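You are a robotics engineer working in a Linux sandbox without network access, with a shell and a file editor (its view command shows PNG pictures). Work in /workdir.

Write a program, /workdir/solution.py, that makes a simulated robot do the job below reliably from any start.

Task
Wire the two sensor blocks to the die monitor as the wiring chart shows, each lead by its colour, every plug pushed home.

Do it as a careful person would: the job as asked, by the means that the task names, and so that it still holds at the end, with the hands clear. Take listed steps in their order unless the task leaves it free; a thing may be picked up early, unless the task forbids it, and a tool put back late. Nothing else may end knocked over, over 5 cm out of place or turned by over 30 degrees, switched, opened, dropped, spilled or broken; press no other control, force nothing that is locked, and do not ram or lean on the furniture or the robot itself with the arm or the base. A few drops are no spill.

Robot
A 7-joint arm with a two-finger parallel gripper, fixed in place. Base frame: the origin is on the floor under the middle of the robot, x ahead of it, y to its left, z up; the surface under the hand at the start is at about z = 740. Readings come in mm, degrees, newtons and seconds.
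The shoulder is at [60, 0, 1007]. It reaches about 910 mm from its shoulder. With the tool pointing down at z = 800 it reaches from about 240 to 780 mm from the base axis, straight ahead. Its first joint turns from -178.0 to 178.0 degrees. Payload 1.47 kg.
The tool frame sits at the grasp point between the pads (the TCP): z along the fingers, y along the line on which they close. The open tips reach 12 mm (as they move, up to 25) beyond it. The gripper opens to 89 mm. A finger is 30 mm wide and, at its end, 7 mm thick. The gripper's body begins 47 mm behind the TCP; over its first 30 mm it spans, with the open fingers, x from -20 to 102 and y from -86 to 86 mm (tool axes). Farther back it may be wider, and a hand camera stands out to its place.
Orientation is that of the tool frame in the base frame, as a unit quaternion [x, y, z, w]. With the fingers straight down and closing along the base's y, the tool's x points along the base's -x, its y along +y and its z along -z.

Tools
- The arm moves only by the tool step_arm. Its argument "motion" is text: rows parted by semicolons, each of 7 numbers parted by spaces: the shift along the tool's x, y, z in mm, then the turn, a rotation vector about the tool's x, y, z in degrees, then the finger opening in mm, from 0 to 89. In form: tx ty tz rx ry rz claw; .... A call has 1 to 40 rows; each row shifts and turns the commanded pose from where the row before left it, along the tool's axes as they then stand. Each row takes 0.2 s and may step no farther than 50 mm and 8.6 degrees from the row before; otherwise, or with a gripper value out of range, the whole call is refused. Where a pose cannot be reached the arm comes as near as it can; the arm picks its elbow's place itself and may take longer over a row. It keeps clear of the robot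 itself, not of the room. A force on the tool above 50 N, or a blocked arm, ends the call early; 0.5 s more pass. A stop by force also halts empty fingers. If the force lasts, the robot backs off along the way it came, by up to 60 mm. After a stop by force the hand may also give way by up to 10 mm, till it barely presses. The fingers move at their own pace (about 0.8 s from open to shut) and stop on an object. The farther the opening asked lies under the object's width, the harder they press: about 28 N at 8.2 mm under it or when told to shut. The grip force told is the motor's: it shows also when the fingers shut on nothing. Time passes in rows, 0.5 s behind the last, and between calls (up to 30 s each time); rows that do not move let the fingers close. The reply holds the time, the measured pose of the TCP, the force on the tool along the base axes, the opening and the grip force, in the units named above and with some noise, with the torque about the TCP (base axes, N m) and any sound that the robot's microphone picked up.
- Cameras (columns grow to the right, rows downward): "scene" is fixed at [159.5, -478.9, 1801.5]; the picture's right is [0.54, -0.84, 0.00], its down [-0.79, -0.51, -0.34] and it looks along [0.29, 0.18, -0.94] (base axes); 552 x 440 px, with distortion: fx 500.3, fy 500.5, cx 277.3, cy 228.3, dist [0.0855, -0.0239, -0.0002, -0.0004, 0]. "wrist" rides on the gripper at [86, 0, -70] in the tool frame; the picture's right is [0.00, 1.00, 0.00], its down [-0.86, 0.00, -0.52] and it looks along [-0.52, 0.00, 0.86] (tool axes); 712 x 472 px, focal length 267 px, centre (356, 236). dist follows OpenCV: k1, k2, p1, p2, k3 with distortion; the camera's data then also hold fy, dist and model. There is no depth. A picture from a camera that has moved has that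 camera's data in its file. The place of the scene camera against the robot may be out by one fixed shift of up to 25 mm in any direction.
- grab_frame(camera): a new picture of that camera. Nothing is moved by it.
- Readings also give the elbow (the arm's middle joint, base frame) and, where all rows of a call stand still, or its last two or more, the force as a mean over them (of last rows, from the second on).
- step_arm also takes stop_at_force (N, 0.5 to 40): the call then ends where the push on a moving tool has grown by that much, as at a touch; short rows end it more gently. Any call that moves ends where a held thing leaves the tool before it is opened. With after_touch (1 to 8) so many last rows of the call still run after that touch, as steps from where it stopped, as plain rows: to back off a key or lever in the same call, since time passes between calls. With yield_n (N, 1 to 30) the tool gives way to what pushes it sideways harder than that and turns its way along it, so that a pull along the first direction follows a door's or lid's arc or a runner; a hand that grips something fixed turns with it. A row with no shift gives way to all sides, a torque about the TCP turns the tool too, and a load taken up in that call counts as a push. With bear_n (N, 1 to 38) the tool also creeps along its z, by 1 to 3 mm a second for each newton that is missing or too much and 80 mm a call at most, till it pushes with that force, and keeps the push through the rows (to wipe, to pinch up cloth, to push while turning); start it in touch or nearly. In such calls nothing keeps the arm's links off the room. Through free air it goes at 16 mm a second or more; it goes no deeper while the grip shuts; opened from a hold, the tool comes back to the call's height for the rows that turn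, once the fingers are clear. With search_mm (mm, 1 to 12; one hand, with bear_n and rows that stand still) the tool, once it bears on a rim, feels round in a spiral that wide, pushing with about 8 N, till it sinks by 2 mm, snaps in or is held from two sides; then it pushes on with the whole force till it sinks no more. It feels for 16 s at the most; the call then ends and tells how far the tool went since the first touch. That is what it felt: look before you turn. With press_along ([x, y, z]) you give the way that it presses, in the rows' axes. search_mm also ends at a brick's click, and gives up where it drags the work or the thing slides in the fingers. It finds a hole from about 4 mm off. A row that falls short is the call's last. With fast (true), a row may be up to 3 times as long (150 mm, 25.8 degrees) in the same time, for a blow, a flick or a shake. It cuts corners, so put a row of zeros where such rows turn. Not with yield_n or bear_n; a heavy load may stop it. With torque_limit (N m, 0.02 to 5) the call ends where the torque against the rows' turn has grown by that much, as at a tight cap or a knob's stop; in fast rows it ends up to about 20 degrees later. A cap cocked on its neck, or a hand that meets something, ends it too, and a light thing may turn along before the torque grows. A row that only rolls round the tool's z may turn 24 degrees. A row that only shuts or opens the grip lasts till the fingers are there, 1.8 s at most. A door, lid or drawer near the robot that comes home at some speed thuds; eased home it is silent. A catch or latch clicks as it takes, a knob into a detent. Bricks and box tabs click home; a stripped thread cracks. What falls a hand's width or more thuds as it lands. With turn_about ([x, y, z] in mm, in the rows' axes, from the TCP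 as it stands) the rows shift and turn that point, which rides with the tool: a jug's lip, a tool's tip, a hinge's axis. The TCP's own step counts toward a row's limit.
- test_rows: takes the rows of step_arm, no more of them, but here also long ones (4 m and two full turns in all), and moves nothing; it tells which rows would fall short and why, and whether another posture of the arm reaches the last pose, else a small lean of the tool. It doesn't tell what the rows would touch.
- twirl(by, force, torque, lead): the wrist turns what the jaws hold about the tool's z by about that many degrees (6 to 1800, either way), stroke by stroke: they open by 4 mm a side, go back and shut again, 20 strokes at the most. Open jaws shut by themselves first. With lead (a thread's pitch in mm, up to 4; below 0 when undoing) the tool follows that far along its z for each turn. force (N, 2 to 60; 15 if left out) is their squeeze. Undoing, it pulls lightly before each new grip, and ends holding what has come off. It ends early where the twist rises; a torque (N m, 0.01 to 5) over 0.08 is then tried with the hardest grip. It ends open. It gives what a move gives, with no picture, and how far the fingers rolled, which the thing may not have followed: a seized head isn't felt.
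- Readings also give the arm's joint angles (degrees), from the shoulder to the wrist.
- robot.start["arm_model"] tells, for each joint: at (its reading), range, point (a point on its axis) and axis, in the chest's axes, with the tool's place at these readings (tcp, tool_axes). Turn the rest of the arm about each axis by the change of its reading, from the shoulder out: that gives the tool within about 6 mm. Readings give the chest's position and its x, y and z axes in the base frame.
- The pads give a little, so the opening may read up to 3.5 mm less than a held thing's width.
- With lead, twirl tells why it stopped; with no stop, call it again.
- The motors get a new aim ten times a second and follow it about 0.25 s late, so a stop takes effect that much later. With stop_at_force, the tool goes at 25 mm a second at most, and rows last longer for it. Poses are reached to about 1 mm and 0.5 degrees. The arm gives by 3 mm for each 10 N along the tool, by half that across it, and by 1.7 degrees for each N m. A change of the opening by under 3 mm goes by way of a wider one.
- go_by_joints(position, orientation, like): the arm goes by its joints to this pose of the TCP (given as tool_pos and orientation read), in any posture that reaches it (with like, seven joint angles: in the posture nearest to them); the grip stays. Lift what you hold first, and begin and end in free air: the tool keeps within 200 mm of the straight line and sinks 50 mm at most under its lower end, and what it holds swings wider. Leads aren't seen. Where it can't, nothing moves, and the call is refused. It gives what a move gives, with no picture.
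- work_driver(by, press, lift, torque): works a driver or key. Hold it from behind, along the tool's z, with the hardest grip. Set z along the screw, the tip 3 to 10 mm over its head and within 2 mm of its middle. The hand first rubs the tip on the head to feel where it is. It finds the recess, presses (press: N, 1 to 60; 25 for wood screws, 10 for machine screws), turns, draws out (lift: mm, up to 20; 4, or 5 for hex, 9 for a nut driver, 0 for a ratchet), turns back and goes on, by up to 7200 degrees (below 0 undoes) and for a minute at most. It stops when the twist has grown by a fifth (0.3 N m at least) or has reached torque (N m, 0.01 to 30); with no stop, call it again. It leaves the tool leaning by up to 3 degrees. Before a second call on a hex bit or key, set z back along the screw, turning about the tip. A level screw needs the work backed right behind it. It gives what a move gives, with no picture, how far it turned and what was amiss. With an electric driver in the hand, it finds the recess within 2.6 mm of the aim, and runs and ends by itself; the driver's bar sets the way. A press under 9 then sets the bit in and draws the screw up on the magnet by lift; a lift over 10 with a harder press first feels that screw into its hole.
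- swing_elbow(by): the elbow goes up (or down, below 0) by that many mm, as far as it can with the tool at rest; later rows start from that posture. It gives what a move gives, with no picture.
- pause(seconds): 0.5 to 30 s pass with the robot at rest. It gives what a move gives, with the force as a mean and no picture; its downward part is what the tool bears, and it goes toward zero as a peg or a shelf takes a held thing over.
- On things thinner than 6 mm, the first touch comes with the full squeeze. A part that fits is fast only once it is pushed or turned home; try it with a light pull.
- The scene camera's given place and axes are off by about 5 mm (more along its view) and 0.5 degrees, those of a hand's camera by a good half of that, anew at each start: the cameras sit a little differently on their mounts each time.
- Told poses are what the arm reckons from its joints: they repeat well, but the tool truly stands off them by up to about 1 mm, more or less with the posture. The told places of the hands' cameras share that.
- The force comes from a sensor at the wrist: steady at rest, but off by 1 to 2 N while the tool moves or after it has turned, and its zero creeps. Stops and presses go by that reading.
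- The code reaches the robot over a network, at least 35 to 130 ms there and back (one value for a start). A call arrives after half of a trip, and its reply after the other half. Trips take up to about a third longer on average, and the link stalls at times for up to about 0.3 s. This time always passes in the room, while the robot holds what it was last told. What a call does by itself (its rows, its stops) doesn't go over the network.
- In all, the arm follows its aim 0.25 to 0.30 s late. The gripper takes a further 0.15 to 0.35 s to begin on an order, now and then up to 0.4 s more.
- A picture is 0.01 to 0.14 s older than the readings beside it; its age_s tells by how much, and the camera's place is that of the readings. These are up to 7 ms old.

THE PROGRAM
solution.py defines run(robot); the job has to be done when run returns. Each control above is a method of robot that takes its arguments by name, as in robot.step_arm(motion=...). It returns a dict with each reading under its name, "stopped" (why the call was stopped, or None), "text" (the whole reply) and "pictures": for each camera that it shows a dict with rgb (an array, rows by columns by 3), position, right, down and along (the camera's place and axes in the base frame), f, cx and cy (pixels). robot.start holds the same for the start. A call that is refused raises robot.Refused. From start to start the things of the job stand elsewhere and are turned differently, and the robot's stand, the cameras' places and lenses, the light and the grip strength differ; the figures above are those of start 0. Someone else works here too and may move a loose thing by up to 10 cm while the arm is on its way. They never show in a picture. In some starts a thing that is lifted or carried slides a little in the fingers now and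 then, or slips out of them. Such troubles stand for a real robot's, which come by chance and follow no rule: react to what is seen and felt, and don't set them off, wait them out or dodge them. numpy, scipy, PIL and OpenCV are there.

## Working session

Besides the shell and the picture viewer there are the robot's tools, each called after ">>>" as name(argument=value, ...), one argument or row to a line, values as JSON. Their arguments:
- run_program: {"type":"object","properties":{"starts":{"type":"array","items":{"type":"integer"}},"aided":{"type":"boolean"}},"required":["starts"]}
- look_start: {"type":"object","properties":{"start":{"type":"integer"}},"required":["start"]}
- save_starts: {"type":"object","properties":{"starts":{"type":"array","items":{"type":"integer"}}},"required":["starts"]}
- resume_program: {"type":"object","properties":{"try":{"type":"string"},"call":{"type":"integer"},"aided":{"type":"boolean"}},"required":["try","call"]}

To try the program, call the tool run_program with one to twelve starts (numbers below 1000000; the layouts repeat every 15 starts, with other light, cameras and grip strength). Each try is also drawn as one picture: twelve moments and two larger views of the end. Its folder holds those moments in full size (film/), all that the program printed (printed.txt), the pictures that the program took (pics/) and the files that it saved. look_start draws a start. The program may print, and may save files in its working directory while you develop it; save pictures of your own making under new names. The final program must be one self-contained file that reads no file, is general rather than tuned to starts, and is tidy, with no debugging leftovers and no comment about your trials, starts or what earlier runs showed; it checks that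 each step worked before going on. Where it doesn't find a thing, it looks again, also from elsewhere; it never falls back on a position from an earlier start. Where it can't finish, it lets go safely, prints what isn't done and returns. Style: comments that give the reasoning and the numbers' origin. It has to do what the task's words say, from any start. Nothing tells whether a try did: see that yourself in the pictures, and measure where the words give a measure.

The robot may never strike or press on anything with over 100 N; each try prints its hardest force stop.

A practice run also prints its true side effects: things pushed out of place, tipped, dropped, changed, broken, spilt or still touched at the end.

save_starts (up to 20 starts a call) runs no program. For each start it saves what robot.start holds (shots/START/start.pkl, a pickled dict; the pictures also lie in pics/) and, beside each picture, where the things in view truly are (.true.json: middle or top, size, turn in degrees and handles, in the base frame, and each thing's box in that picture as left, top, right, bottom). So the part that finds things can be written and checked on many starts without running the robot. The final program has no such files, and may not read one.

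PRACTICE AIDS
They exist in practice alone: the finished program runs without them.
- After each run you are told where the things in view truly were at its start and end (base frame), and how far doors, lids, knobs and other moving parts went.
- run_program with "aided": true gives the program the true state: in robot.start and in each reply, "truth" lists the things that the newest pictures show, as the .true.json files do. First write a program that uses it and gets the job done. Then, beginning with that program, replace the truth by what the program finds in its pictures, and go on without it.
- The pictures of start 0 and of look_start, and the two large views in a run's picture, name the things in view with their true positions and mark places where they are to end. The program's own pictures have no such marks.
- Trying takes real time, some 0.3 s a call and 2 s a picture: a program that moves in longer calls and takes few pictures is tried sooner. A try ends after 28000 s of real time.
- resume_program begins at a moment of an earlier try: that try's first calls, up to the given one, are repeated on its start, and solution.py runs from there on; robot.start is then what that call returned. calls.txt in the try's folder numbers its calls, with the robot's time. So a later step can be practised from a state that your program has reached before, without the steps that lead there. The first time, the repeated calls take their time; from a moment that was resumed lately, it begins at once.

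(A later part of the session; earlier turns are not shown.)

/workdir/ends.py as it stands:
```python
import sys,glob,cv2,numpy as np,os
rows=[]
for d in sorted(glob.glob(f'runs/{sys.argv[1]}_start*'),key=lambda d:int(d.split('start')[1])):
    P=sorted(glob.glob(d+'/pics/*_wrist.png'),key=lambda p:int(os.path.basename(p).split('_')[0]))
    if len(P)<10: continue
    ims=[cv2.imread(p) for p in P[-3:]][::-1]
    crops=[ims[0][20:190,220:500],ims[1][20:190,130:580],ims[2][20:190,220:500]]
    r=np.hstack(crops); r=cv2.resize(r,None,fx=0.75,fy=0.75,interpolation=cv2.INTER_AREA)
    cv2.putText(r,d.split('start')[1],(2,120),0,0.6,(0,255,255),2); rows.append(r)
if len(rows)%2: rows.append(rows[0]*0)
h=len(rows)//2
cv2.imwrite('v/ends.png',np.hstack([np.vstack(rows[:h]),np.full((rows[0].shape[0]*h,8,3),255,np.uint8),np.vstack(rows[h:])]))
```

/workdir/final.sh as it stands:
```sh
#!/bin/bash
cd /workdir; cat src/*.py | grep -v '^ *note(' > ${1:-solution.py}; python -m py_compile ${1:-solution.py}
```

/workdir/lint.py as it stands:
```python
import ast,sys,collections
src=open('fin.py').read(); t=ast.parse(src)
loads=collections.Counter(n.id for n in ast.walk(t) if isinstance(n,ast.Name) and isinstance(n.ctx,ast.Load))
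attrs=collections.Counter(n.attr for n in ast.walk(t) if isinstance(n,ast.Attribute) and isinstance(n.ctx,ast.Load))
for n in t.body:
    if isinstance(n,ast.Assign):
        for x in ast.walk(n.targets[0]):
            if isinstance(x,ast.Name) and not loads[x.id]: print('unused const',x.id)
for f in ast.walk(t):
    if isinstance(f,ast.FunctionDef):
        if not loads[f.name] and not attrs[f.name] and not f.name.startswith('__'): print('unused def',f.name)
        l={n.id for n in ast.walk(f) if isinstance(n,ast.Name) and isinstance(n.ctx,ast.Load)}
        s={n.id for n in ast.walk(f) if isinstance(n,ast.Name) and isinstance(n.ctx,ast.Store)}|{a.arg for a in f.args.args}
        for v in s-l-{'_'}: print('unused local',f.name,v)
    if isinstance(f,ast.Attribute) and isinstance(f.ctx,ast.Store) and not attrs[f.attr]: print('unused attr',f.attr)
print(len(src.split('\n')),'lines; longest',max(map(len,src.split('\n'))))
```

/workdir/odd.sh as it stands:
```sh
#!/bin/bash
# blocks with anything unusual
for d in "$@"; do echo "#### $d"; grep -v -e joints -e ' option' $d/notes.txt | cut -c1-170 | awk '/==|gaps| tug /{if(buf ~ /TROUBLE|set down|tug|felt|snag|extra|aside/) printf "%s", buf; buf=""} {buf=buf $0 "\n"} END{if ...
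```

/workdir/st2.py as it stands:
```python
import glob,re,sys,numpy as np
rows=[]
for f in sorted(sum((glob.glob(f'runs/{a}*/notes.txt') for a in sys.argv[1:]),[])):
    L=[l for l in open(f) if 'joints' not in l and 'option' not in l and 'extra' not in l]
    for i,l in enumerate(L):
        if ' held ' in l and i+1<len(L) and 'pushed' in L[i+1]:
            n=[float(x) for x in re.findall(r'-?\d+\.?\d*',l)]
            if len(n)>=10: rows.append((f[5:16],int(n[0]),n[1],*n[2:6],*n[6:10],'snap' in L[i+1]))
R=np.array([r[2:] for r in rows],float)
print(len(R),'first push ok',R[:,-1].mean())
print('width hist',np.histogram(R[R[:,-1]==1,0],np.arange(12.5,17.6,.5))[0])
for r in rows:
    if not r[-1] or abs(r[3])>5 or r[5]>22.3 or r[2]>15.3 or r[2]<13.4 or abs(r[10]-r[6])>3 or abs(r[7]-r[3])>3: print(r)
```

>>> run_program(
  starts=[57,236,248,229,211,241,240,271,238,288,207,214],
)

```text
start 57: the program ran to its end; ended at 548 s after 263 calls; force stops 0; side effects: none; picture: runs/028_start57/film.png
truly, at the start (base frame, mm): yellow sensor lead middle [223.0, 463.0, 744.0]; yellow plug middle [115.0, 606.0, 747.0], turned 36.0 degrees; yellow plug middle [340.0, 327.0, 747.0], turned -136.0 degrees; red sensor lead middle [211.0, 462.0, 743.0]; red plug middle [73.0, 566.0, 747.0], turned 43.0 degrees; red plug middle [359.0, 368.0, 747.0], turned -128.0 degrees; blue sensor lead middle [283.0, 592.0, 743.0]; blue plug middle [203.0, 752.0, 747.0], turned 27.0 degrees; blue plug middle [363.0, 432.0, 747.0], turned -153.0 degrees; white sensor lead middle [508.0, 136.0, 743.0]; white plug middle [382.0, 263.0, 747.0], turned 45.0 degrees; white plug middle [635.0, 10.0, 747.0], turned -135.0 degrees; orange sensor lead middle [536.0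, 279.0, 743.0]; orange plug middle [446.0, 434.0, 747.0], turned 30.0 degrees; orange plug middle [625.0, 124.0, 747.0], turned -150.0 degrees; green sensor lead middle [631.0, 221.0, 743.0]
truly, at the end (base frame, mm): yellow sensor lead middle [295.0, 489.0, 767.0]; yellow plug middle [319.0, 602.0, 780.0], turned -45.0 degrees; yellow plug middle [425.0, 496.0, 780.0], turned -45.0 degrees; red sensor lead middle [333.0, 446.0, 768.0]; red plug middle [375.0, 545.0, 780.0], turned -45.0 degrees; red plug middle [453.0, 467.0, 780.0], turned -45.0 degrees; blue sensor lead middle [345.0, 449.0, 766.0]; blue plug middle [347.0, 573.0, 780.0], turned -45.0 degrees; blue plug middle [481.0, 439.0, 780.0], turned -45.0 degrees; white sensor lead middle [503.0, 281.0, 768.0]; white plug middle [510.0, 411.0, 780.0], turned -45.0 degrees; white plug middle [616.0, 305.0, 780.0], turned -45.0 degrees; orange sensor lead middle [556.0, 256.0, 759.0]; orange plug middle [538.0, 382.0, 780.0], turned -45.0 degrees; orange plug middle [672.0, 248.0, 780.0], turned -45.0 degrees; green sensor lead middle [547.0, 234.0, 766.0]
All twelve plugs are home, as the chart shows.

start 236: the program ran to its end; ended at 630 s after 298 calls; force stops 0; side effects: none; picture: runs/028_start236/film.png
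truly, at the start (base frame, mm): yellow sensor lead middle [215.0, 367.0, 743.0]; yellow plug middle [99.0, 504.0, 747.0], turned 40.0 degrees; yellow plug middle [330.0, 231.0, 747.0], turned -140.0 degrees; red sensor lead middle [254.0, 415.0, 743.0]; red plug middle [124.0, 537.0, 747.0], turned 47.0 degrees; red plug middle [385.0, 293.0, 747.0], turned -133.0 degrees; blue sensor lead middle [291.0, 444.0, 743.0]; blue plug middle [162.0, 568.0, 747.0], turned 46.0 degrees; blue plug middle [420.0, 320.0, 747.0], turned -134.0 degrees; white sensor lead middle [513.0, 61.0, 743.0]; white plug middle [387.0, 187.0, 747.0], turned 45.0 degrees; white plug middle [640.0, -65.0, 747.0], turned -135.0 degrees; orange sensor lead middle [608.0, 129.0, 743.0]; orange plug middle [531.0, 286.0, 747.0], turned 32.0 degrees; orange plug middle [698.0, -16.0, 747.0], turned -137.0 degrees; green sensor lead middle [596.0, 138.0, 745.0]
truly, at the end (base frame, mm): yellow sensor lead middle [295.0, 419.0, 767.0]; yellow plug middle [319.0, 531.0, 780.0], turned -45.0 degrees; yellow plug middle [425.0, 425.0, 780.0], turned -45.0 degrees; red sensor lead middle [334.0, 375.0, 765.0]; red plug middle [375.0, 474.0, 780.0], turned -45.0 degrees; red plug middle [453.0, 397.0, 780.0], turned -45.0 degrees; blue sensor lead middle [345.0, 378.0, 764.0]; blue plug middle [347.0, 503.0, 780.0], turned -45.0 degrees; blue plug middle [481.0, 368.0, 780.0], turned -45.0 degrees; white sensor lead middle [503.0, 210.0, 771.0]; white plug middle [510.0, 340.0, 780.0], turned -45.0 degrees; white plug middle [616.0, 234.0, 780.0], turned -45.0 degrees; orange sensor lead middle [548.0, 175.0, 768.0]; orange plug middle [538.0, 312.0, 780.0], turned -45.0 degrees; orange plug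 middle [672.0, 177.0, 780.0], turned -45.0 degrees; green sensor lead middle [545.0, 163.0, 766.0]
All twelve plugs are home, as the chart shows.

start 248: the program ran to its end; ended at 511 s after 246 calls; force stops 0; side effects: none; picture: runs/028_start248/film.png
truly, at the start (base frame, mm): yellow sensor lead middle [191.0, 411.0, 743.0]; yellow plug middle [55.0, 527.0, 747.0], turned 50.0 degrees; yellow plug middle [327.0, 296.0, 747.0], turned -130.0 degrees; red sensor lead middle [254.0, 515.0, 745.0]; red plug middle [104.0, 607.0, 747.0], turned 53.0 degrees; red plug middle [401.0, 420.0, 747.0], turned -130.0 degrees; blue sensor lead middle [260.0, 533.0, 743.0]; blue plug middle [143.0, 668.0, 747.0], turned 42.0 degrees; blue plug middle [366.0, 390.0, 747.0], turned -144.0 degrees; white sensor lead middle [570.0, 78.0, 743.0]; white plug middle [448.0, 209.0, 747.0], turned 43.0 degrees; white plug middle [692.0, -53.0, 747.0], turned -137.0 degrees; orange sensor lead middle [498.0, 108.0, 743.0]; orange plug middle [393.0, 253.0, 747.0], turned 36.0 degrees; orange plug middle [602.0, -37.0, 747.0], turned -144.0 degrees; green sensor lead middle [639.0, 171.0, 743.0]
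truly, at the end (base frame, mm): yellow sensor lead middle [260.0, 454.0, 767.0]; yellow plug middle [283.0, 566.0, 780.0], turned -45.0 degrees; yellow plug middle [390.0, 460.0, 780.0], turned -45.0 degrees; red sensor lead middle [299.0, 410.0, 764.0]; red plug middle [340.0, 510.0, 780.0], turned -45.0 degrees; red plug middle [418.0, 432.0, 779.0], turned -46.0 degrees; blue sensor lead middle [310.0, 414.0, 763.0]; blue plug middle [312.0, 538.0, 780.0], turned -45.0 degrees; blue plug middle [446.0, 404.0, 780.0], turned -45.0 degrees; white sensor lead middle [468.0, 245.0, 766.0]; white plug middle [474.0, 375.0, 780.0], turned -45.0 degrees; white plug middle [580.0, 269.0, 779.0], turned -45.0 degrees; orange sensor lead middle [512.0, 210.0, 769.0]; orange plug middle [503.0, 347.0, 780.0], turned -45.0 degrees; orange plug middle [637.0, 213.0, 780.0], turned -45.0 degrees; green sensor lead middle [511.0, 199.0, 762.0]
All twelve plugs are home, as the chart shows.

start 229: the program ran to its end; ended at 603 s after 283 calls; force stops 0; side effects: none; picture: runs/028_start229/film.png
truly, at the start (base frame, mm): yellow sensor lead middle [121.0, 552.0, 744.0]; yellow plug middle [-8.0, 677.0, 747.0], turned 43.0 degrees; yellow plug middle [235.0, 415.0, 747.0], turned -137.0 degrees; red sensor lead middle [178.0, 502.0, 743.0]; red plug middle [36.0, 612.0, 747.0], turned 52.0 degrees; red plug middle [319.0, 393.0, 747.0], turned -128.0 degrees; blue sensor lead middle [295.0, 540.0, 743.0]; blue plug middle [176.0, 674.0, 747.0], turned 42.0 degrees; blue plug middle [414.0, 406.0, 747.0], turned -138.0 degrees; white sensor lead middle [465.0, 118.0, 743.0]; white plug middle [327.0, 232.0, 747.0], turned 50.0 degrees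; white plug middle [602.0, 3.0, 747.0], turned -130.0 degrees; orange sensor lead middle [399.0, 170.0, 744.0]; orange plug middle [270.0, 292.0, 747.0], turned 44.0 degrees; orange plug middle [521.0, 36.0, 747.0], turned -136.0 degrees; green sensor lead middle [645.0, 239.0, 743.0]
truly, at the end (base frame, mm): yellow sensor lead middle [225.0, 487.0, 766.0]; yellow plug middle [248.0, 602.0, 779.0], turned -46.0 degrees; yellow plug middle [354.0, 496.0, 780.0], turned -45.0 degrees; red sensor lead middle [262.0, 447.0, 766.0]; red plug middle [305.0, 545.0, 780.0], turned -45.0 degrees; red plug middle [382.0, 467.0, 780.0], turned -45.0 degrees; blue sensor lead middle [274.0, 449.0, 767.0]; blue plug middle [276.0, 573.0, 780.0], turned -45.0 degrees; blue plug middle [411.0, 439.0, 780.0], turned -45.0 degrees; white sensor lead middle [431.0, 281.0, 771.0]; white plug middle [439.0, 411.0, 780.0], turned -45.0 degrees; white plug middle [545.0, 305.0, 780.0], turned -45.0 degrees; orange sensor lead middle [477.0, 244.0, 770.0]; orange plug middle [467.0, 382.0, 780.0], turned -45.0 degrees; orange plug middle [602.0, 248.0, 780.0], turned -45.0 degrees; green sensor lead middle [471.0, 237.0, 764.0]
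All twelve plugs are home, as the chart shows.

start 211: the program ran to its end; ended at 554 s after 264 calls; force stops 0; side effects: none; picture: runs/028_start211/film.png
truly, at the start (base frame, mm): yellow sensor lead middle [240.0, 362.0, 743.0]; yellow plug middle [104.0, 478.0, 747.0], turned 49.0 degrees; yellow plug middle [375.0, 245.0, 747.0], turned -131.0 degrees; red sensor lead middle [302.0, 518.0, 743.0]; red plug middle [168.0, 636.0, 747.0], turned 48.0 degrees; red plug middle [434.0, 398.0, 747.0], turned -133.0 degrees; blue sensor lead middle [344.0, 464.0, 745.0]; blue plug middle [270.0, 627.0, 747.0], turned 23.0 degrees; blue plug middle [421.0, 303.0, 747.0], turned -155.0 degrees; white sensor lead middle [479.0, 79.0, 743.0]; white plug middle [355.0, 208.0, 747.0], turned 44.0 degrees; white plug middle [602.0, -51.0, 747.0], turned -136.0 degrees; orange sensor lead middle [623.0, 70.0, 743.0]; orange plug middle [495.0, 196.0, 747.0], turned 45.0 degrees; orange plug middle [750.0, -55.0, 747.0], turned -135.0 degrees; green sensor lead middle [690.0, 148.0, 743.0]
truly, at the end (base frame, mm): yellow sensor lead middle [330.0, 382.0, 770.0]; yellow plug middle [354.0, 496.0, 780.0], turned -45.0 degrees; yellow plug middle [460.0, 389.0, 780.0], turned -45.0 degrees; red sensor lead middle [365.0, 351.0, 767.0]; red plug middle [411.0, 439.0, 780.0], turned -45.0 degrees; red plug middle [489.0, 361.0, 780.0], turned -45.0 degrees; blue sensor lead middle [399.0, 360.0, 774.0]; blue plug middle [382.0, 467.0, 780.0], turned -45.0 degrees; blue plug middle [516.0, 333.0, 780.0], turned -46.0 degrees; white sensor lead middle [538.0, 174.0, 770.0]; white plug middle [545.0, 305.0, 780.0], turned -45.0 degrees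; white plug middle [651.0, 198.0, 781.0], turned -45.0 degrees; orange sensor lead middle [583.0, 139.0, 768.0]; orange plug middle [573.0, 276.0, 780.0], turned -45.0 degrees; orange plug middle [708.0, 142.0, 780.0], turned -45.0 degrees; green sensor lead middle [582.0, 128.0, 763.0]
All twelve plugs are home, as the chart shows.

start 241: the program ran to its end; ended at 509 s after 246 calls; force stops 0; side effects: none; picture: runs/028_start241/film.png
truly, at the start (base frame, mm): yellow sensor lead middle [240.0, 362.0, 743.0]; yellow plug middle [104.0, 478.0, 747.0], turned 49.0 degrees; yellow plug middle [375.0, 245.0, 747.0], turned -131.0 degrees; red sensor lead middle [302.0, 518.0, 743.0]; red plug middle [168.0, 636.0, 747.0], turned 48.0 degrees; red plug middle [434.0, 398.0, 747.0], turned -133.0 degrees; blue sensor lead middle [344.0, 464.0, 745.0]; blue plug middle [270.0, 627.0, 747.0], turned 23.0 degrees; blue plug middle [421.0, 303.0, 747.0], turned -155.0 degrees; white sensor lead middle [479.0, 79.0, 743.0]; white plug middle [355.0, 208.0, 747.0], turned 44.0 degrees; white plug middle [602.0, -51.0, 747.0], turned -136.0 degrees; orange sensor lead middle [623.0, 70.0, 743.0]; orange plug middle [495.0, 196.0, 747.0], turned 45.0 degrees; orange plug middle [750.0, -55.0, 747.0], turned -135.0 degrees; green sensor lead middle [690.0, 148.0, 743.0]
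truly, at the end (base frame, mm): yellow sensor lead middle [330.0, 382.0, 769.0]; yellow plug middle [354.0, 496.0, 780.0], turned -45.0 degrees; yellow plug middle [460.0, 390.0, 780.0], turned -45.0 degrees; red sensor lead middle [369.0, 342.0, 764.0]; red plug middle [411.0, 439.0, 780.0], turned -45.0 degrees; red plug middle [489.0, 361.0, 780.0], turned -45.0 degrees; blue sensor lead middle [380.0, 344.0, 767.0]; blue plug middle [383.0, 467.0, 780.0], turned -45.0 degrees; blue plug middle [517.0, 333.0, 780.0], turned -45.0 degrees; white sensor lead middle [538.0, 174.0, 770.0]; white plug middle [545.0, 305.0, 780.0], turned -45.0 degrees; white plug middle [651.0, 199.0, 780.0], turned -45.0 degrees; orange sensor lead middle [583.0, 139.0, 769.0]; orange plug middle [573.0, 276.0, 780.0], turned -45.0 degrees; orange plug middle [708.0, 142.0, 780.0], turned -45.0 degrees; green sensor lead middle [582.0, 128.0, 763.0]
All twelve plugs are home, as the chart shows.

start 240: the program ran to its end; ended at 694 s after 329 calls; force stops 0; side effects: none; picture: runs/028_start240/film.png
truly, at the start (base frame, mm): yellow sensor lead middle [372.0, -24.0, 743.0]; yellow plug middle [357.0, 154.0, 747.0], turned 5.0 degrees; yellow plug middle [388.0, -202.0, 747.0], turned -175.0 degrees; red sensor lead middle [440.0, 10.0, 743.0]; red plug middle [448.0, 189.0, 747.0], turned -3.0 degrees; red plug middle [431.0, -168.0, 747.0], turned 177.0 degrees; blue sensor lead middle [523.0, 7.0, 743.0]; blue plug middle [508.0, 185.0, 747.0], turned 5.0 degrees; blue plug middle [538.0, -172.0, 747.0], turned -175.0 degrees; white sensor lead middle [467.0, -551.0, 744.0]; white plug middle [405.0, -383.0, 748.0], turned 19.0 degrees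; white plug middle [529.0, -718.0, 747.0], turned -160.0 degrees; orange sensor lead middle [436.0, -423.0, 743.0]; orange plug middle [427.0, -244.0, 747.0], turned 3.0 degrees; orange plug middle [446.0, -601.0, 747.0], turned -177.0 degrees; green sensor lead middle [485.0, -496.0, 745.0]
truly, at the end (base frame, mm): yellow sensor lead middle [455.0, -62.0, 767.0]; yellow plug middle [551.0, 0.0, 780.0], turned -90.0 degrees; yellow plug middle [551.0, -150.0, 780.0], turned -90.0 degrees; red sensor lead middle [451.0, -120.0, 765.0]; red plug middle [551.0, -80.0, 780.0], turned -90.0 degrees; red plug middle [551.0, -190.0, 780.0], turned -90.0 degrees; blue sensor lead middle [462.0, -126.0, 765.0]; blue plug middle [551.0, -40.0, 780.0], turned -90.0 degrees; blue plug middle [551.0, -230.0, 780.0], turned -90.0 degrees; white sensor lead middle [456.0, -358.0, 763.0]; white plug middle [551.0, -270.0, 779.0], turned -90.0 degrees; white plug middle [551.0, -420.0, 780.0], turned -90.0 degrees; orange sensor lead middle [460.0, -413.0, 771.0]; orange plug middle [551.0, -310.0, 780.0], turned -90.0 degrees; orange plug middle [551.0, -500.0, 780.0], turned -90.0 degrees; green sensor lead middle [451.0, -418.0, 766.0]
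Socket F: no grip: the fingers stood 1 mm short and 17 mm apart.
All twelve plugs are home, as the chart shows.

start 271: the program ran to its end; ended at 495 s after 247 calls; force stops 0; side effects: none; picture: runs/028_start271/film.png
truly, at the start (base frame, mm): yellow sensor lead middle [240.0, 362.0, 743.0]; yellow plug middle [104.0, 478.0, 747.0], turned 49.0 degrees; yellow plug middle [375.0, 245.0, 747.0], turned -131.0 degrees; red sensor lead middle [302.0, 518.0, 743.0]; red plug middle [168.0, 636.0, 747.0], turned 48.0 degrees; red plug middle [434.0, 398.0, 747.0], turned -133.0 degrees; blue sensor lead middle [344.0, 464.0, 745.0]; blue plug middle [270.0, 627.0, 747.0], turned 23.0 degrees; blue plug middle [421.0, 303.0, 747.0], turned -155.0 degrees; white sensor lead middle [479.0, 79.0, 743.0]; white plug middle [355.0, 208.0, 747.0], turned 44.0 degrees; white plug middle [602.0, -51.0, 747.0], turned -136.0 degrees; orange sensor lead middle [623.0, 70.0, 743.0]; orange plug middle [495.0, 196.0, 747.0], turned 45.0 degrees; orange plug middle [750.0, -55.0, 747.0], turned -135.0 degrees; green sensor lead middle [690.0, 148.0, 743.0]
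truly, at the end (base frame, mm): yellow sensor lead middle [330.0, 383.0, 769.0]; yellow plug middle [354.0, 496.0, 780.0], turned -45.0 degrees; yellow plug middle [460.0, 390.0, 780.0], turned -45.0 degrees; red sensor lead middle [366.0, 349.0, 766.0]; red plug middle [411.0, 439.0, 780.0], turned -45.0 degrees; red plug middle [488.0, 361.0, 780.0], turned -45.0 degrees; blue sensor lead middle [380.0, 344.0, 768.0]; blue plug middle [382.0, 467.0, 780.0], turned -45.0 degrees; blue plug middle [517.0, 333.0, 780.0], turned -45.0 degrees; white sensor lead middle [538.0, 174.0, 770.0]; white plug middle [545.0, 305.0, 780.0], turned -45.0 degrees; white plug middle [651.0, 199.0, 780.0], turned -44.0 degrees; orange sensor lead middle [583.0, 139.0, 769.0]; orange plug middle [573.0, 276.0, 780.0], turned -45.0 degrees; orange plug middle [708.0, 142.0, 780.0], turned -45.0 degrees; green sensor lead middle [582.0, 128.0, 763.0]
All twelve plugs are home, as the chart shows.

start 238: the program ran to its end; ended at 687 s after 321 calls; force stops 0; side effects: none; picture: runs/028_start238/film.png
truly, at the start (base frame, mm): yellow sensor lead middle [464.0, 445.0, 743.0]; yellow plug middle [329.0, 563.0, 747.0], turned 54.0 degrees; yellow plug middle [577.0, 307.0, 747.0], turned -146.0 degrees; red sensor lead middle [288.0, 468.0, 743.0]; red plug middle [157.0, 589.0, 747.0], turned 47.0 degrees; red plug middle [420.0, 346.0, 747.0], turned -133.0 degrees; blue sensor lead middle [338.0, 512.0, 743.0]; blue plug middle [231.0, 654.0, 747.0], turned 37.0 degrees; blue plug middle [447.0, 371.0, 747.0], turned -142.0 degrees; white sensor lead middle [555.0, 96.0, 743.0]; white plug middle [423.0, 216.0, 747.0], turned 46.0 degrees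; white plug middle [678.0, -35.0, 747.0], turned -134.0 degrees; orange sensor lead middle [469.0, 147.0, 748.0]; orange plug middle [345.0, 277.0, 747.0], turned 45.0 degrees; orange plug middle [597.0, 23.0, 747.0], turned -135.0 degrees; green sensor lead middle [604.0, 240.0, 743.0]
truly, at the end (base frame, mm): yellow sensor lead middle [332.0, 451.0, 766.0]; yellow plug middle [354.0, 566.0, 780.0], turned -45.0 degrees; yellow plug middle [460.0, 460.0, 780.0], turned -45.0 degrees; red sensor lead middle [367.0, 412.0, 771.0]; red plug middle [411.0, 510.0, 780.0], turned -45.0 degrees; red plug middle [489.0, 432.0, 780.0], turned -45.0 degrees; blue sensor lead middle [380.0, 415.0, 768.0]; blue plug middle [383.0, 538.0, 780.0], turned -45.0 degrees; blue plug middle [517.0, 404.0, 780.0], turned -45.0 degrees; white sensor lead middle [538.0, 245.0, 772.0]; white plug middle [545.0, 375.0, 780.0], turned -45.0 degrees; white plug middle [651.0, 269.0, 780.0], turned -45.0 degrees; orange sensor lead middle [581.0, 211.0, 773.0]; orange plug middle [573.0, 347.0, 780.0], turned -45.0 degrees; orange plug middle [708.0, 213.0, 780.0], turned -45.0 degrees; green sensor lead middle [579.0, 200.0, 765.0]
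All twelve plugs are home, as the chart shows.

start 288: the program ran to its end; ended at 563 s after 264 calls; force stops 0; side effects: none; picture: runs/028_start288/film.png
truly, at the start (base frame, mm): yellow sensor lead middle [274.0, 202.0, 743.0]; yellow plug middle [147.0, 328.0, 747.0], turned 45.0 degrees; yellow plug middle [401.0, 76.0, 747.0], turned -135.0 degrees; red sensor lead middle [313.0, 260.0, 743.0]; red plug middle [193.0, 393.0, 747.0], turned 42.0 degrees; red plug middle [433.0, 128.0, 747.0], turned -138.0 degrees; blue sensor lead middle [353.0, 359.0, 743.0]; blue plug middle [215.0, 472.0, 747.0], turned 51.0 degrees; blue plug middle [491.0, 246.0, 747.0], turned -129.0 degrees; white sensor lead middle [648.0, -108.0, 743.0]; white plug middle [529.0, 25.0, 747.0], turned 42.0 degrees; white plug middle [767.0, -242.0, 747.0], turned -138.0 degrees; orange sensor lead middle [736.0, 25.0, 743.0]; orange plug middle [609.0, 150.0, 747.0], turned 46.0 degrees; orange plug middle [864.0, -100.0, 747.0], turned -134.0 degrees; green sensor lead middle [612.0, -9.0, 743.0]
truly, at the end (base frame, mm): yellow sensor lead middle [366.0, 277.0, 768.0]; yellow plug middle [390.0, 389.0, 780.0], turned -45.0 degrees; yellow plug middle [496.0, 284.0, 780.0], turned -45.0 degrees; red sensor lead middle [404.0, 234.0, 767.0]; red plug middle [446.0, 333.0, 780.0], turned -45.0 degrees; red plug middle [524.0, 255.0, 780.0], turned -45.0 degrees; blue sensor lead middle [416.0, 237.0, 765.0]; blue plug middle [418.0, 361.0, 780.0], turned -45.0 degrees; blue plug middle [552.0, 227.0, 780.0], turned -45.0 degrees; white sensor lead middle [574.0, 68.0, 770.0]; white plug middle [581.0, 199.0, 780.0], turned -45.0 degrees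; white plug middle [687.0, 93.0, 780.0], turned -45.0 degrees; orange sensor lead middle [619.0, 33.0, 766.0]; orange plug middle [609.0, 170.0, 780.0], turned -45.0 degrees; orange plug middle [743.0, 36.0, 780.0], turned -45.0 degrees; green sensor lead middle [616.0, 22.0, 767.0]
All twelve plugs are home, as the chart shows.

start 207: the program ran to its end; ended at 520 s after 246 calls; force stops 0; side effects: none; picture: runs/028_start207/film.png
truly, at the start (base frame, mm): yellow sensor lead middle [223.0, 463.0, 744.0]; yellow plug middle [115.0, 606.0, 747.0], turned 36.0 degrees; yellow plug middle [340.0, 327.0, 747.0], turned -136.0 degrees; red sensor lead middle [211.0, 462.0, 743.0]; red plug middle [73.0, 566.0, 747.0], turned 43.0 degrees; red plug middle [359.0, 368.0, 747.0], turned -128.0 degrees; blue sensor lead middle [283.0, 592.0, 743.0]; blue plug middle [203.0, 752.0, 747.0], turned 27.0 degrees; blue plug middle [363.0, 432.0, 747.0], turned -153.0 degrees; white sensor lead middle [508.0, 136.0, 743.0]; white plug middle [382.0, 263.0, 747.0], turned 45.0 degrees; white plug middle [635.0, 10.0, 747.0], turned -135.0 degrees; orange sensor lead middle [536.0, 279.0, 743.0]; orange plug middle [446.0, 434.0, 747.0], turned 30.0 degrees; orange plug middle [625.0, 124.0, 747.0], turned -150.0 degrees; green sensor lead middle [631.0, 221.0, 743.0]
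truly, at the end (base frame, mm): yellow sensor lead middle [295.0, 489.0, 767.0]; yellow plug middle [319.0, 602.0, 780.0], turned -45.0 degrees; yellow plug middle [425.0, 496.0, 780.0], turned -45.0 degrees; red sensor lead middle [333.0, 446.0, 768.0]; red plug middle [375.0, 545.0, 780.0], turned -45.0 degrees; red plug middle [453.0, 467.0, 780.0], turned -45.0 degrees; blue sensor lead middle [345.0, 449.0, 765.0]; blue plug middle [347.0, 573.0, 780.0], turned -45.0 degrees; blue plug middle [481.0, 439.0, 780.0], turned -45.0 degrees; white sensor lead middle [503.0, 280.0, 770.0]; white plug middle [510.0, 411.0, 780.0], turned -45.0 degrees; white plug middle [616.0, 305.0, 780.0], turned -45.0 degrees; orange sensor lead middle [547.0, 246.0, 769.0]; orange plug middle [538.0, 382.0, 780.0], turned -45.0 degrees; orange plug middle [672.0, 248.0, 780.0], turned -45.0 degrees; green sensor lead middle [546.0, 234.0, 764.0]
All twelve plugs are home, as the chart shows.

start 214: the program ran to its end; ended at 610 s after 283 calls; force stops 0; side effects: none; picture: runs/028_start214/film.png
truly, at the start (base frame, mm): yellow sensor lead middle [121.0, 552.0, 744.0]; yellow plug middle [-8.0, 677.0, 747.0], turned 43.0 degrees; yellow plug middle [235.0, 415.0, 747.0], turned -137.0 degrees; red sensor lead middle [178.0, 502.0, 743.0]; red plug middle [36.0, 612.0, 747.0], turned 52.0 degrees; red plug middle [319.0, 393.0, 747.0], turned -128.0 degrees; blue sensor lead middle [295.0, 540.0, 743.0]; blue plug middle [176.0, 674.0, 747.0], turned 42.0 degrees; blue plug middle [414.0, 406.0, 747.0], turned -138.0 degrees; white sensor lead middle [465.0, 118.0, 743.0]; white plug middle [327.0, 232.0, 747.0], turned 50.0 degrees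; white plug middle [602.0, 3.0, 747.0], turned -130.0 degrees; orange sensor lead middle [399.0, 170.0, 744.0]; orange plug middle [270.0, 292.0, 747.0], turned 44.0 degrees; orange plug middle [521.0, 36.0, 747.0], turned -136.0 degrees; green sensor lead middle [645.0, 239.0, 743.0]
truly, at the end (base frame, mm): yellow sensor lead middle [225.0, 487.0, 766.0]; yellow plug middle [248.0, 602.0, 780.0], turned -45.0 degrees; yellow plug middle [354.0, 496.0, 780.0], turned -45.0 degrees; red sensor lead middle [262.0, 447.0, 766.0]; red plug middle [305.0, 545.0, 780.0], turned -45.0 degrees; red plug middle [382.0, 467.0, 780.0], turned -45.0 degrees; blue sensor lead middle [274.0, 449.0, 767.0]; blue plug middle [276.0, 573.0, 780.0], turned -45.0 degrees; blue plug middle [411.0, 439.0, 780.0], turned -45.0 degrees; white sensor lead middle [432.0, 280.0, 773.0]; white plug middle [439.0, 411.0, 780.0], turned -45.0 degrees; white plug middle [545.0, 305.0, 780.0], turned -45.0 degrees; orange sensor lead middle [477.0, 244.0, 771.0]; orange plug middle [467.0, 383.0, 780.0], turned -45.0 degrees; orange plug middle [602.0, 248.0, 780.0], turned -45.0 degrees; green sensor lead middle [471.0, 237.0, 765.0]
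All twelve plugs are home, as the chart shows.
```

```bash
cd /workdir && python ends.py 028 && python st2.py 028 | head -3; for d in runs/028*; do echo -n "$d "; grep -c -e ' tug ' $d/notes.txt | tr '\n' ' '; grep -h gaps $d/notes.txt | sed 's/.*gaps//' | grep -o -- '-\?[0-9]\.[0-9][0-9]' | sort -g | sed -n '1p;$p' | tr '\n' ' '; grep -c gaps $d/notes.txt;  done; grep -h -e REFUSED -e extra runs/028*/notes.txt | cut -c1-160 | head; ./odd.sh runs/028_start240 | tail -22
```

```text
144 first push ok 0.9930555555555556
width hist [ 0  0  8 65 68  1  1  0  0  0]
('028_start20', 29, 14.1, 0.2, 0.0, 22.8, 0.1, 0.27, -0.05, 23.5, -1.77, True)
runs/028_start207 0 -0.42 0.31 3
runs/028_start211 0 -0.48 0.19 3
runs/028_start214 0 -0.15 0.18 3
runs/028_start229 0 -0.56 0.32 3
runs/028_start236 0 -0.22 0.79 3
runs/028_start238 0 -0.88 0.35 3
runs/028_start240 0 -0.48 0.84 3
runs/028_start241 0 -0.79 0.51 3
runs/028_start248 0 -0.21 0.53 3
runs/028_start271 0 -0.36 0.38 3
runs/028_start288 0 -1.53 0.13 3
runs/028_start57 0 -0.16 0.24 3
 35 extra {'the tool went since the first touch': [6.2, 1.4, -1.3]}
 38 pushed [13.7 -1.31 -0.50 -0.33 -0.47 0.25] [-0.00 -1.60 -0.70] None 14.1
 41 pushed [11.7 -1.21 -0.50 -0.08 -0.35 0.36] [-0.70 0.40 0.00] None 14.1
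 44 pushed [18.6 -1.11 -0.90 -0.46 -0.69 0.13] [-0.70 -2.30 -0.40] snap 14.1
 86 == aside 3 blue
 89 close (blue [-28.8 88.5 7.50] -85.6 0.90) (6.01 [-37.0 87.9 30.0 -85.6 0.00 20.0] 24)
 93 width 14.1 short 0.56 28.2
 93 hold [0.33 0.00 23.6 0.03]
 99 set down [-88.8 38.5 7.50] [-0.67 -0.49 0.71 -0.11 0.06 0.24] 14.1
123 == aside 2 red
126 close (red [-133.3 92.7 7.50] -92.4 0.94) (0.00 [-133.3 92.7 27.0 -92.4 0.00 0.00] 24)
130 width 14.1 short 0.71 28.0
130 hold [0.15 0.00 19.5 0.40]
135 set down [-183.3 62.7 7.50] [0.24 -0.41 0.40 -0.08 -0.00 0.09] 14.1
249 == plug F orange
252 close (orange [-148.6 -307.5 7.50] -72.9 0.96) (3.92 [-150.0 -302.7 27.0 -72.9 0.00 0.00] 24)
259 width 17.2 short 1.16 27.8
259 TROUBLE F no grip: the fingers stood 1 mm short and 17 mm apart
265 == plug E green
268 close (green [-122.9 -338.3 7.50] -59.5 0.94) (5.00 [-113.4 -354.4 29.2 -59.5 10.0 0.00] 24)
272 width 14.7 short 0.64 28.5
272 hold [-22.7 0.00 18.4 10.2]
277 set down [-102.9 -308.3 7.50] [-0.54 0.04 0.30 0.27 0.00 0.13] 14.7
```

View /workdir/v/ends.png

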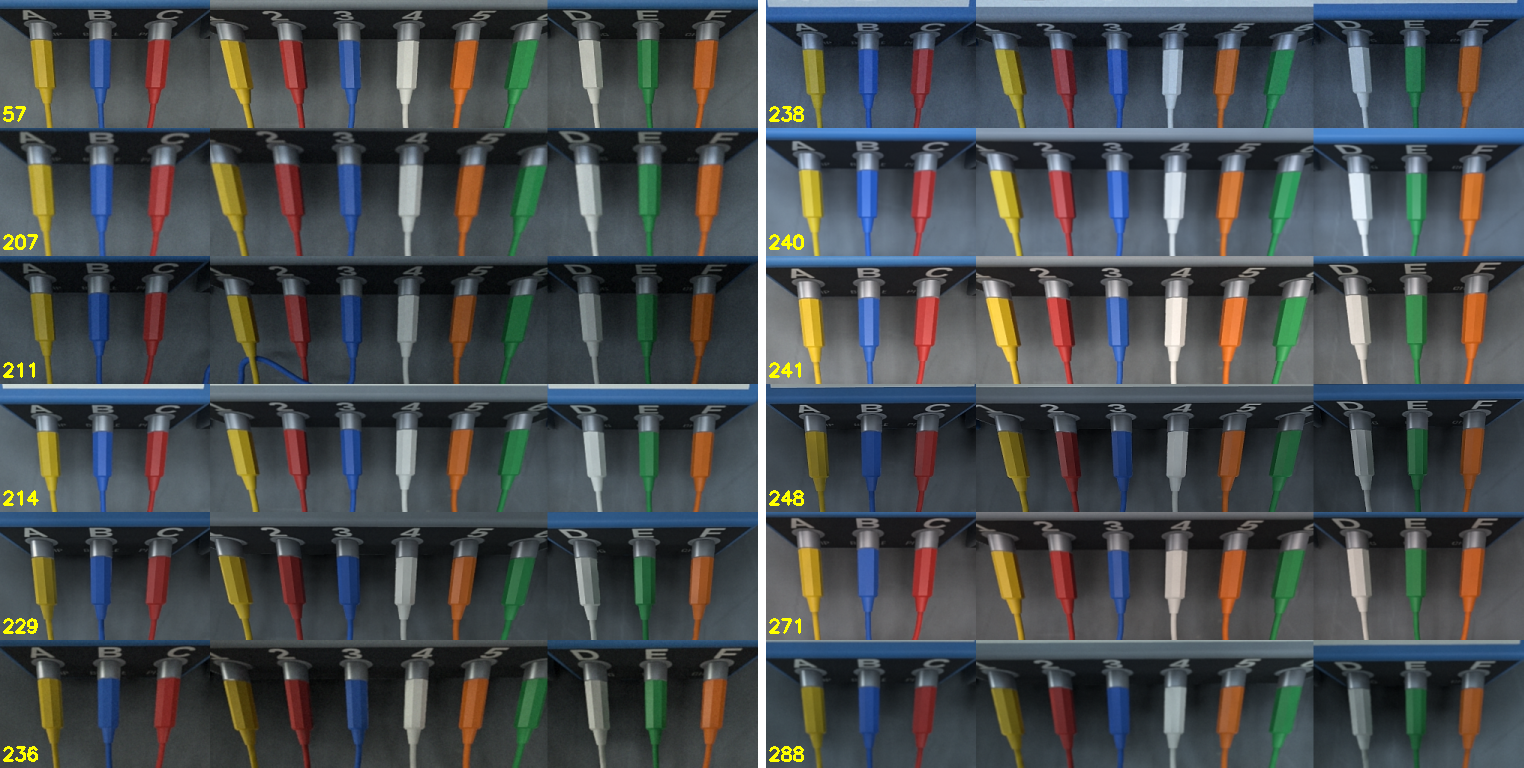

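```bash
cd /workdir && ./final.sh && ./final.sh fin.py && python lint.py; wc -l solution.py; grep -n -i -E "note\(|open\(|pickle|truth|start [0-9]|trial|debug|earlier|run [0-9]|TODO" solution.py; head -18 solution.py | tail -8; md5sum solution.py
```

```text
unused local cable score
1274 lines; longest 114
1273 solution.py
in close pictures of the calibrated hand camera.
"""
import itertools
from collections import namedtuple

import cv2
import numpy as np
from scipy import ndimage, optimize
2067e219e32576b9dbed65bc8f063513  solution.py
```

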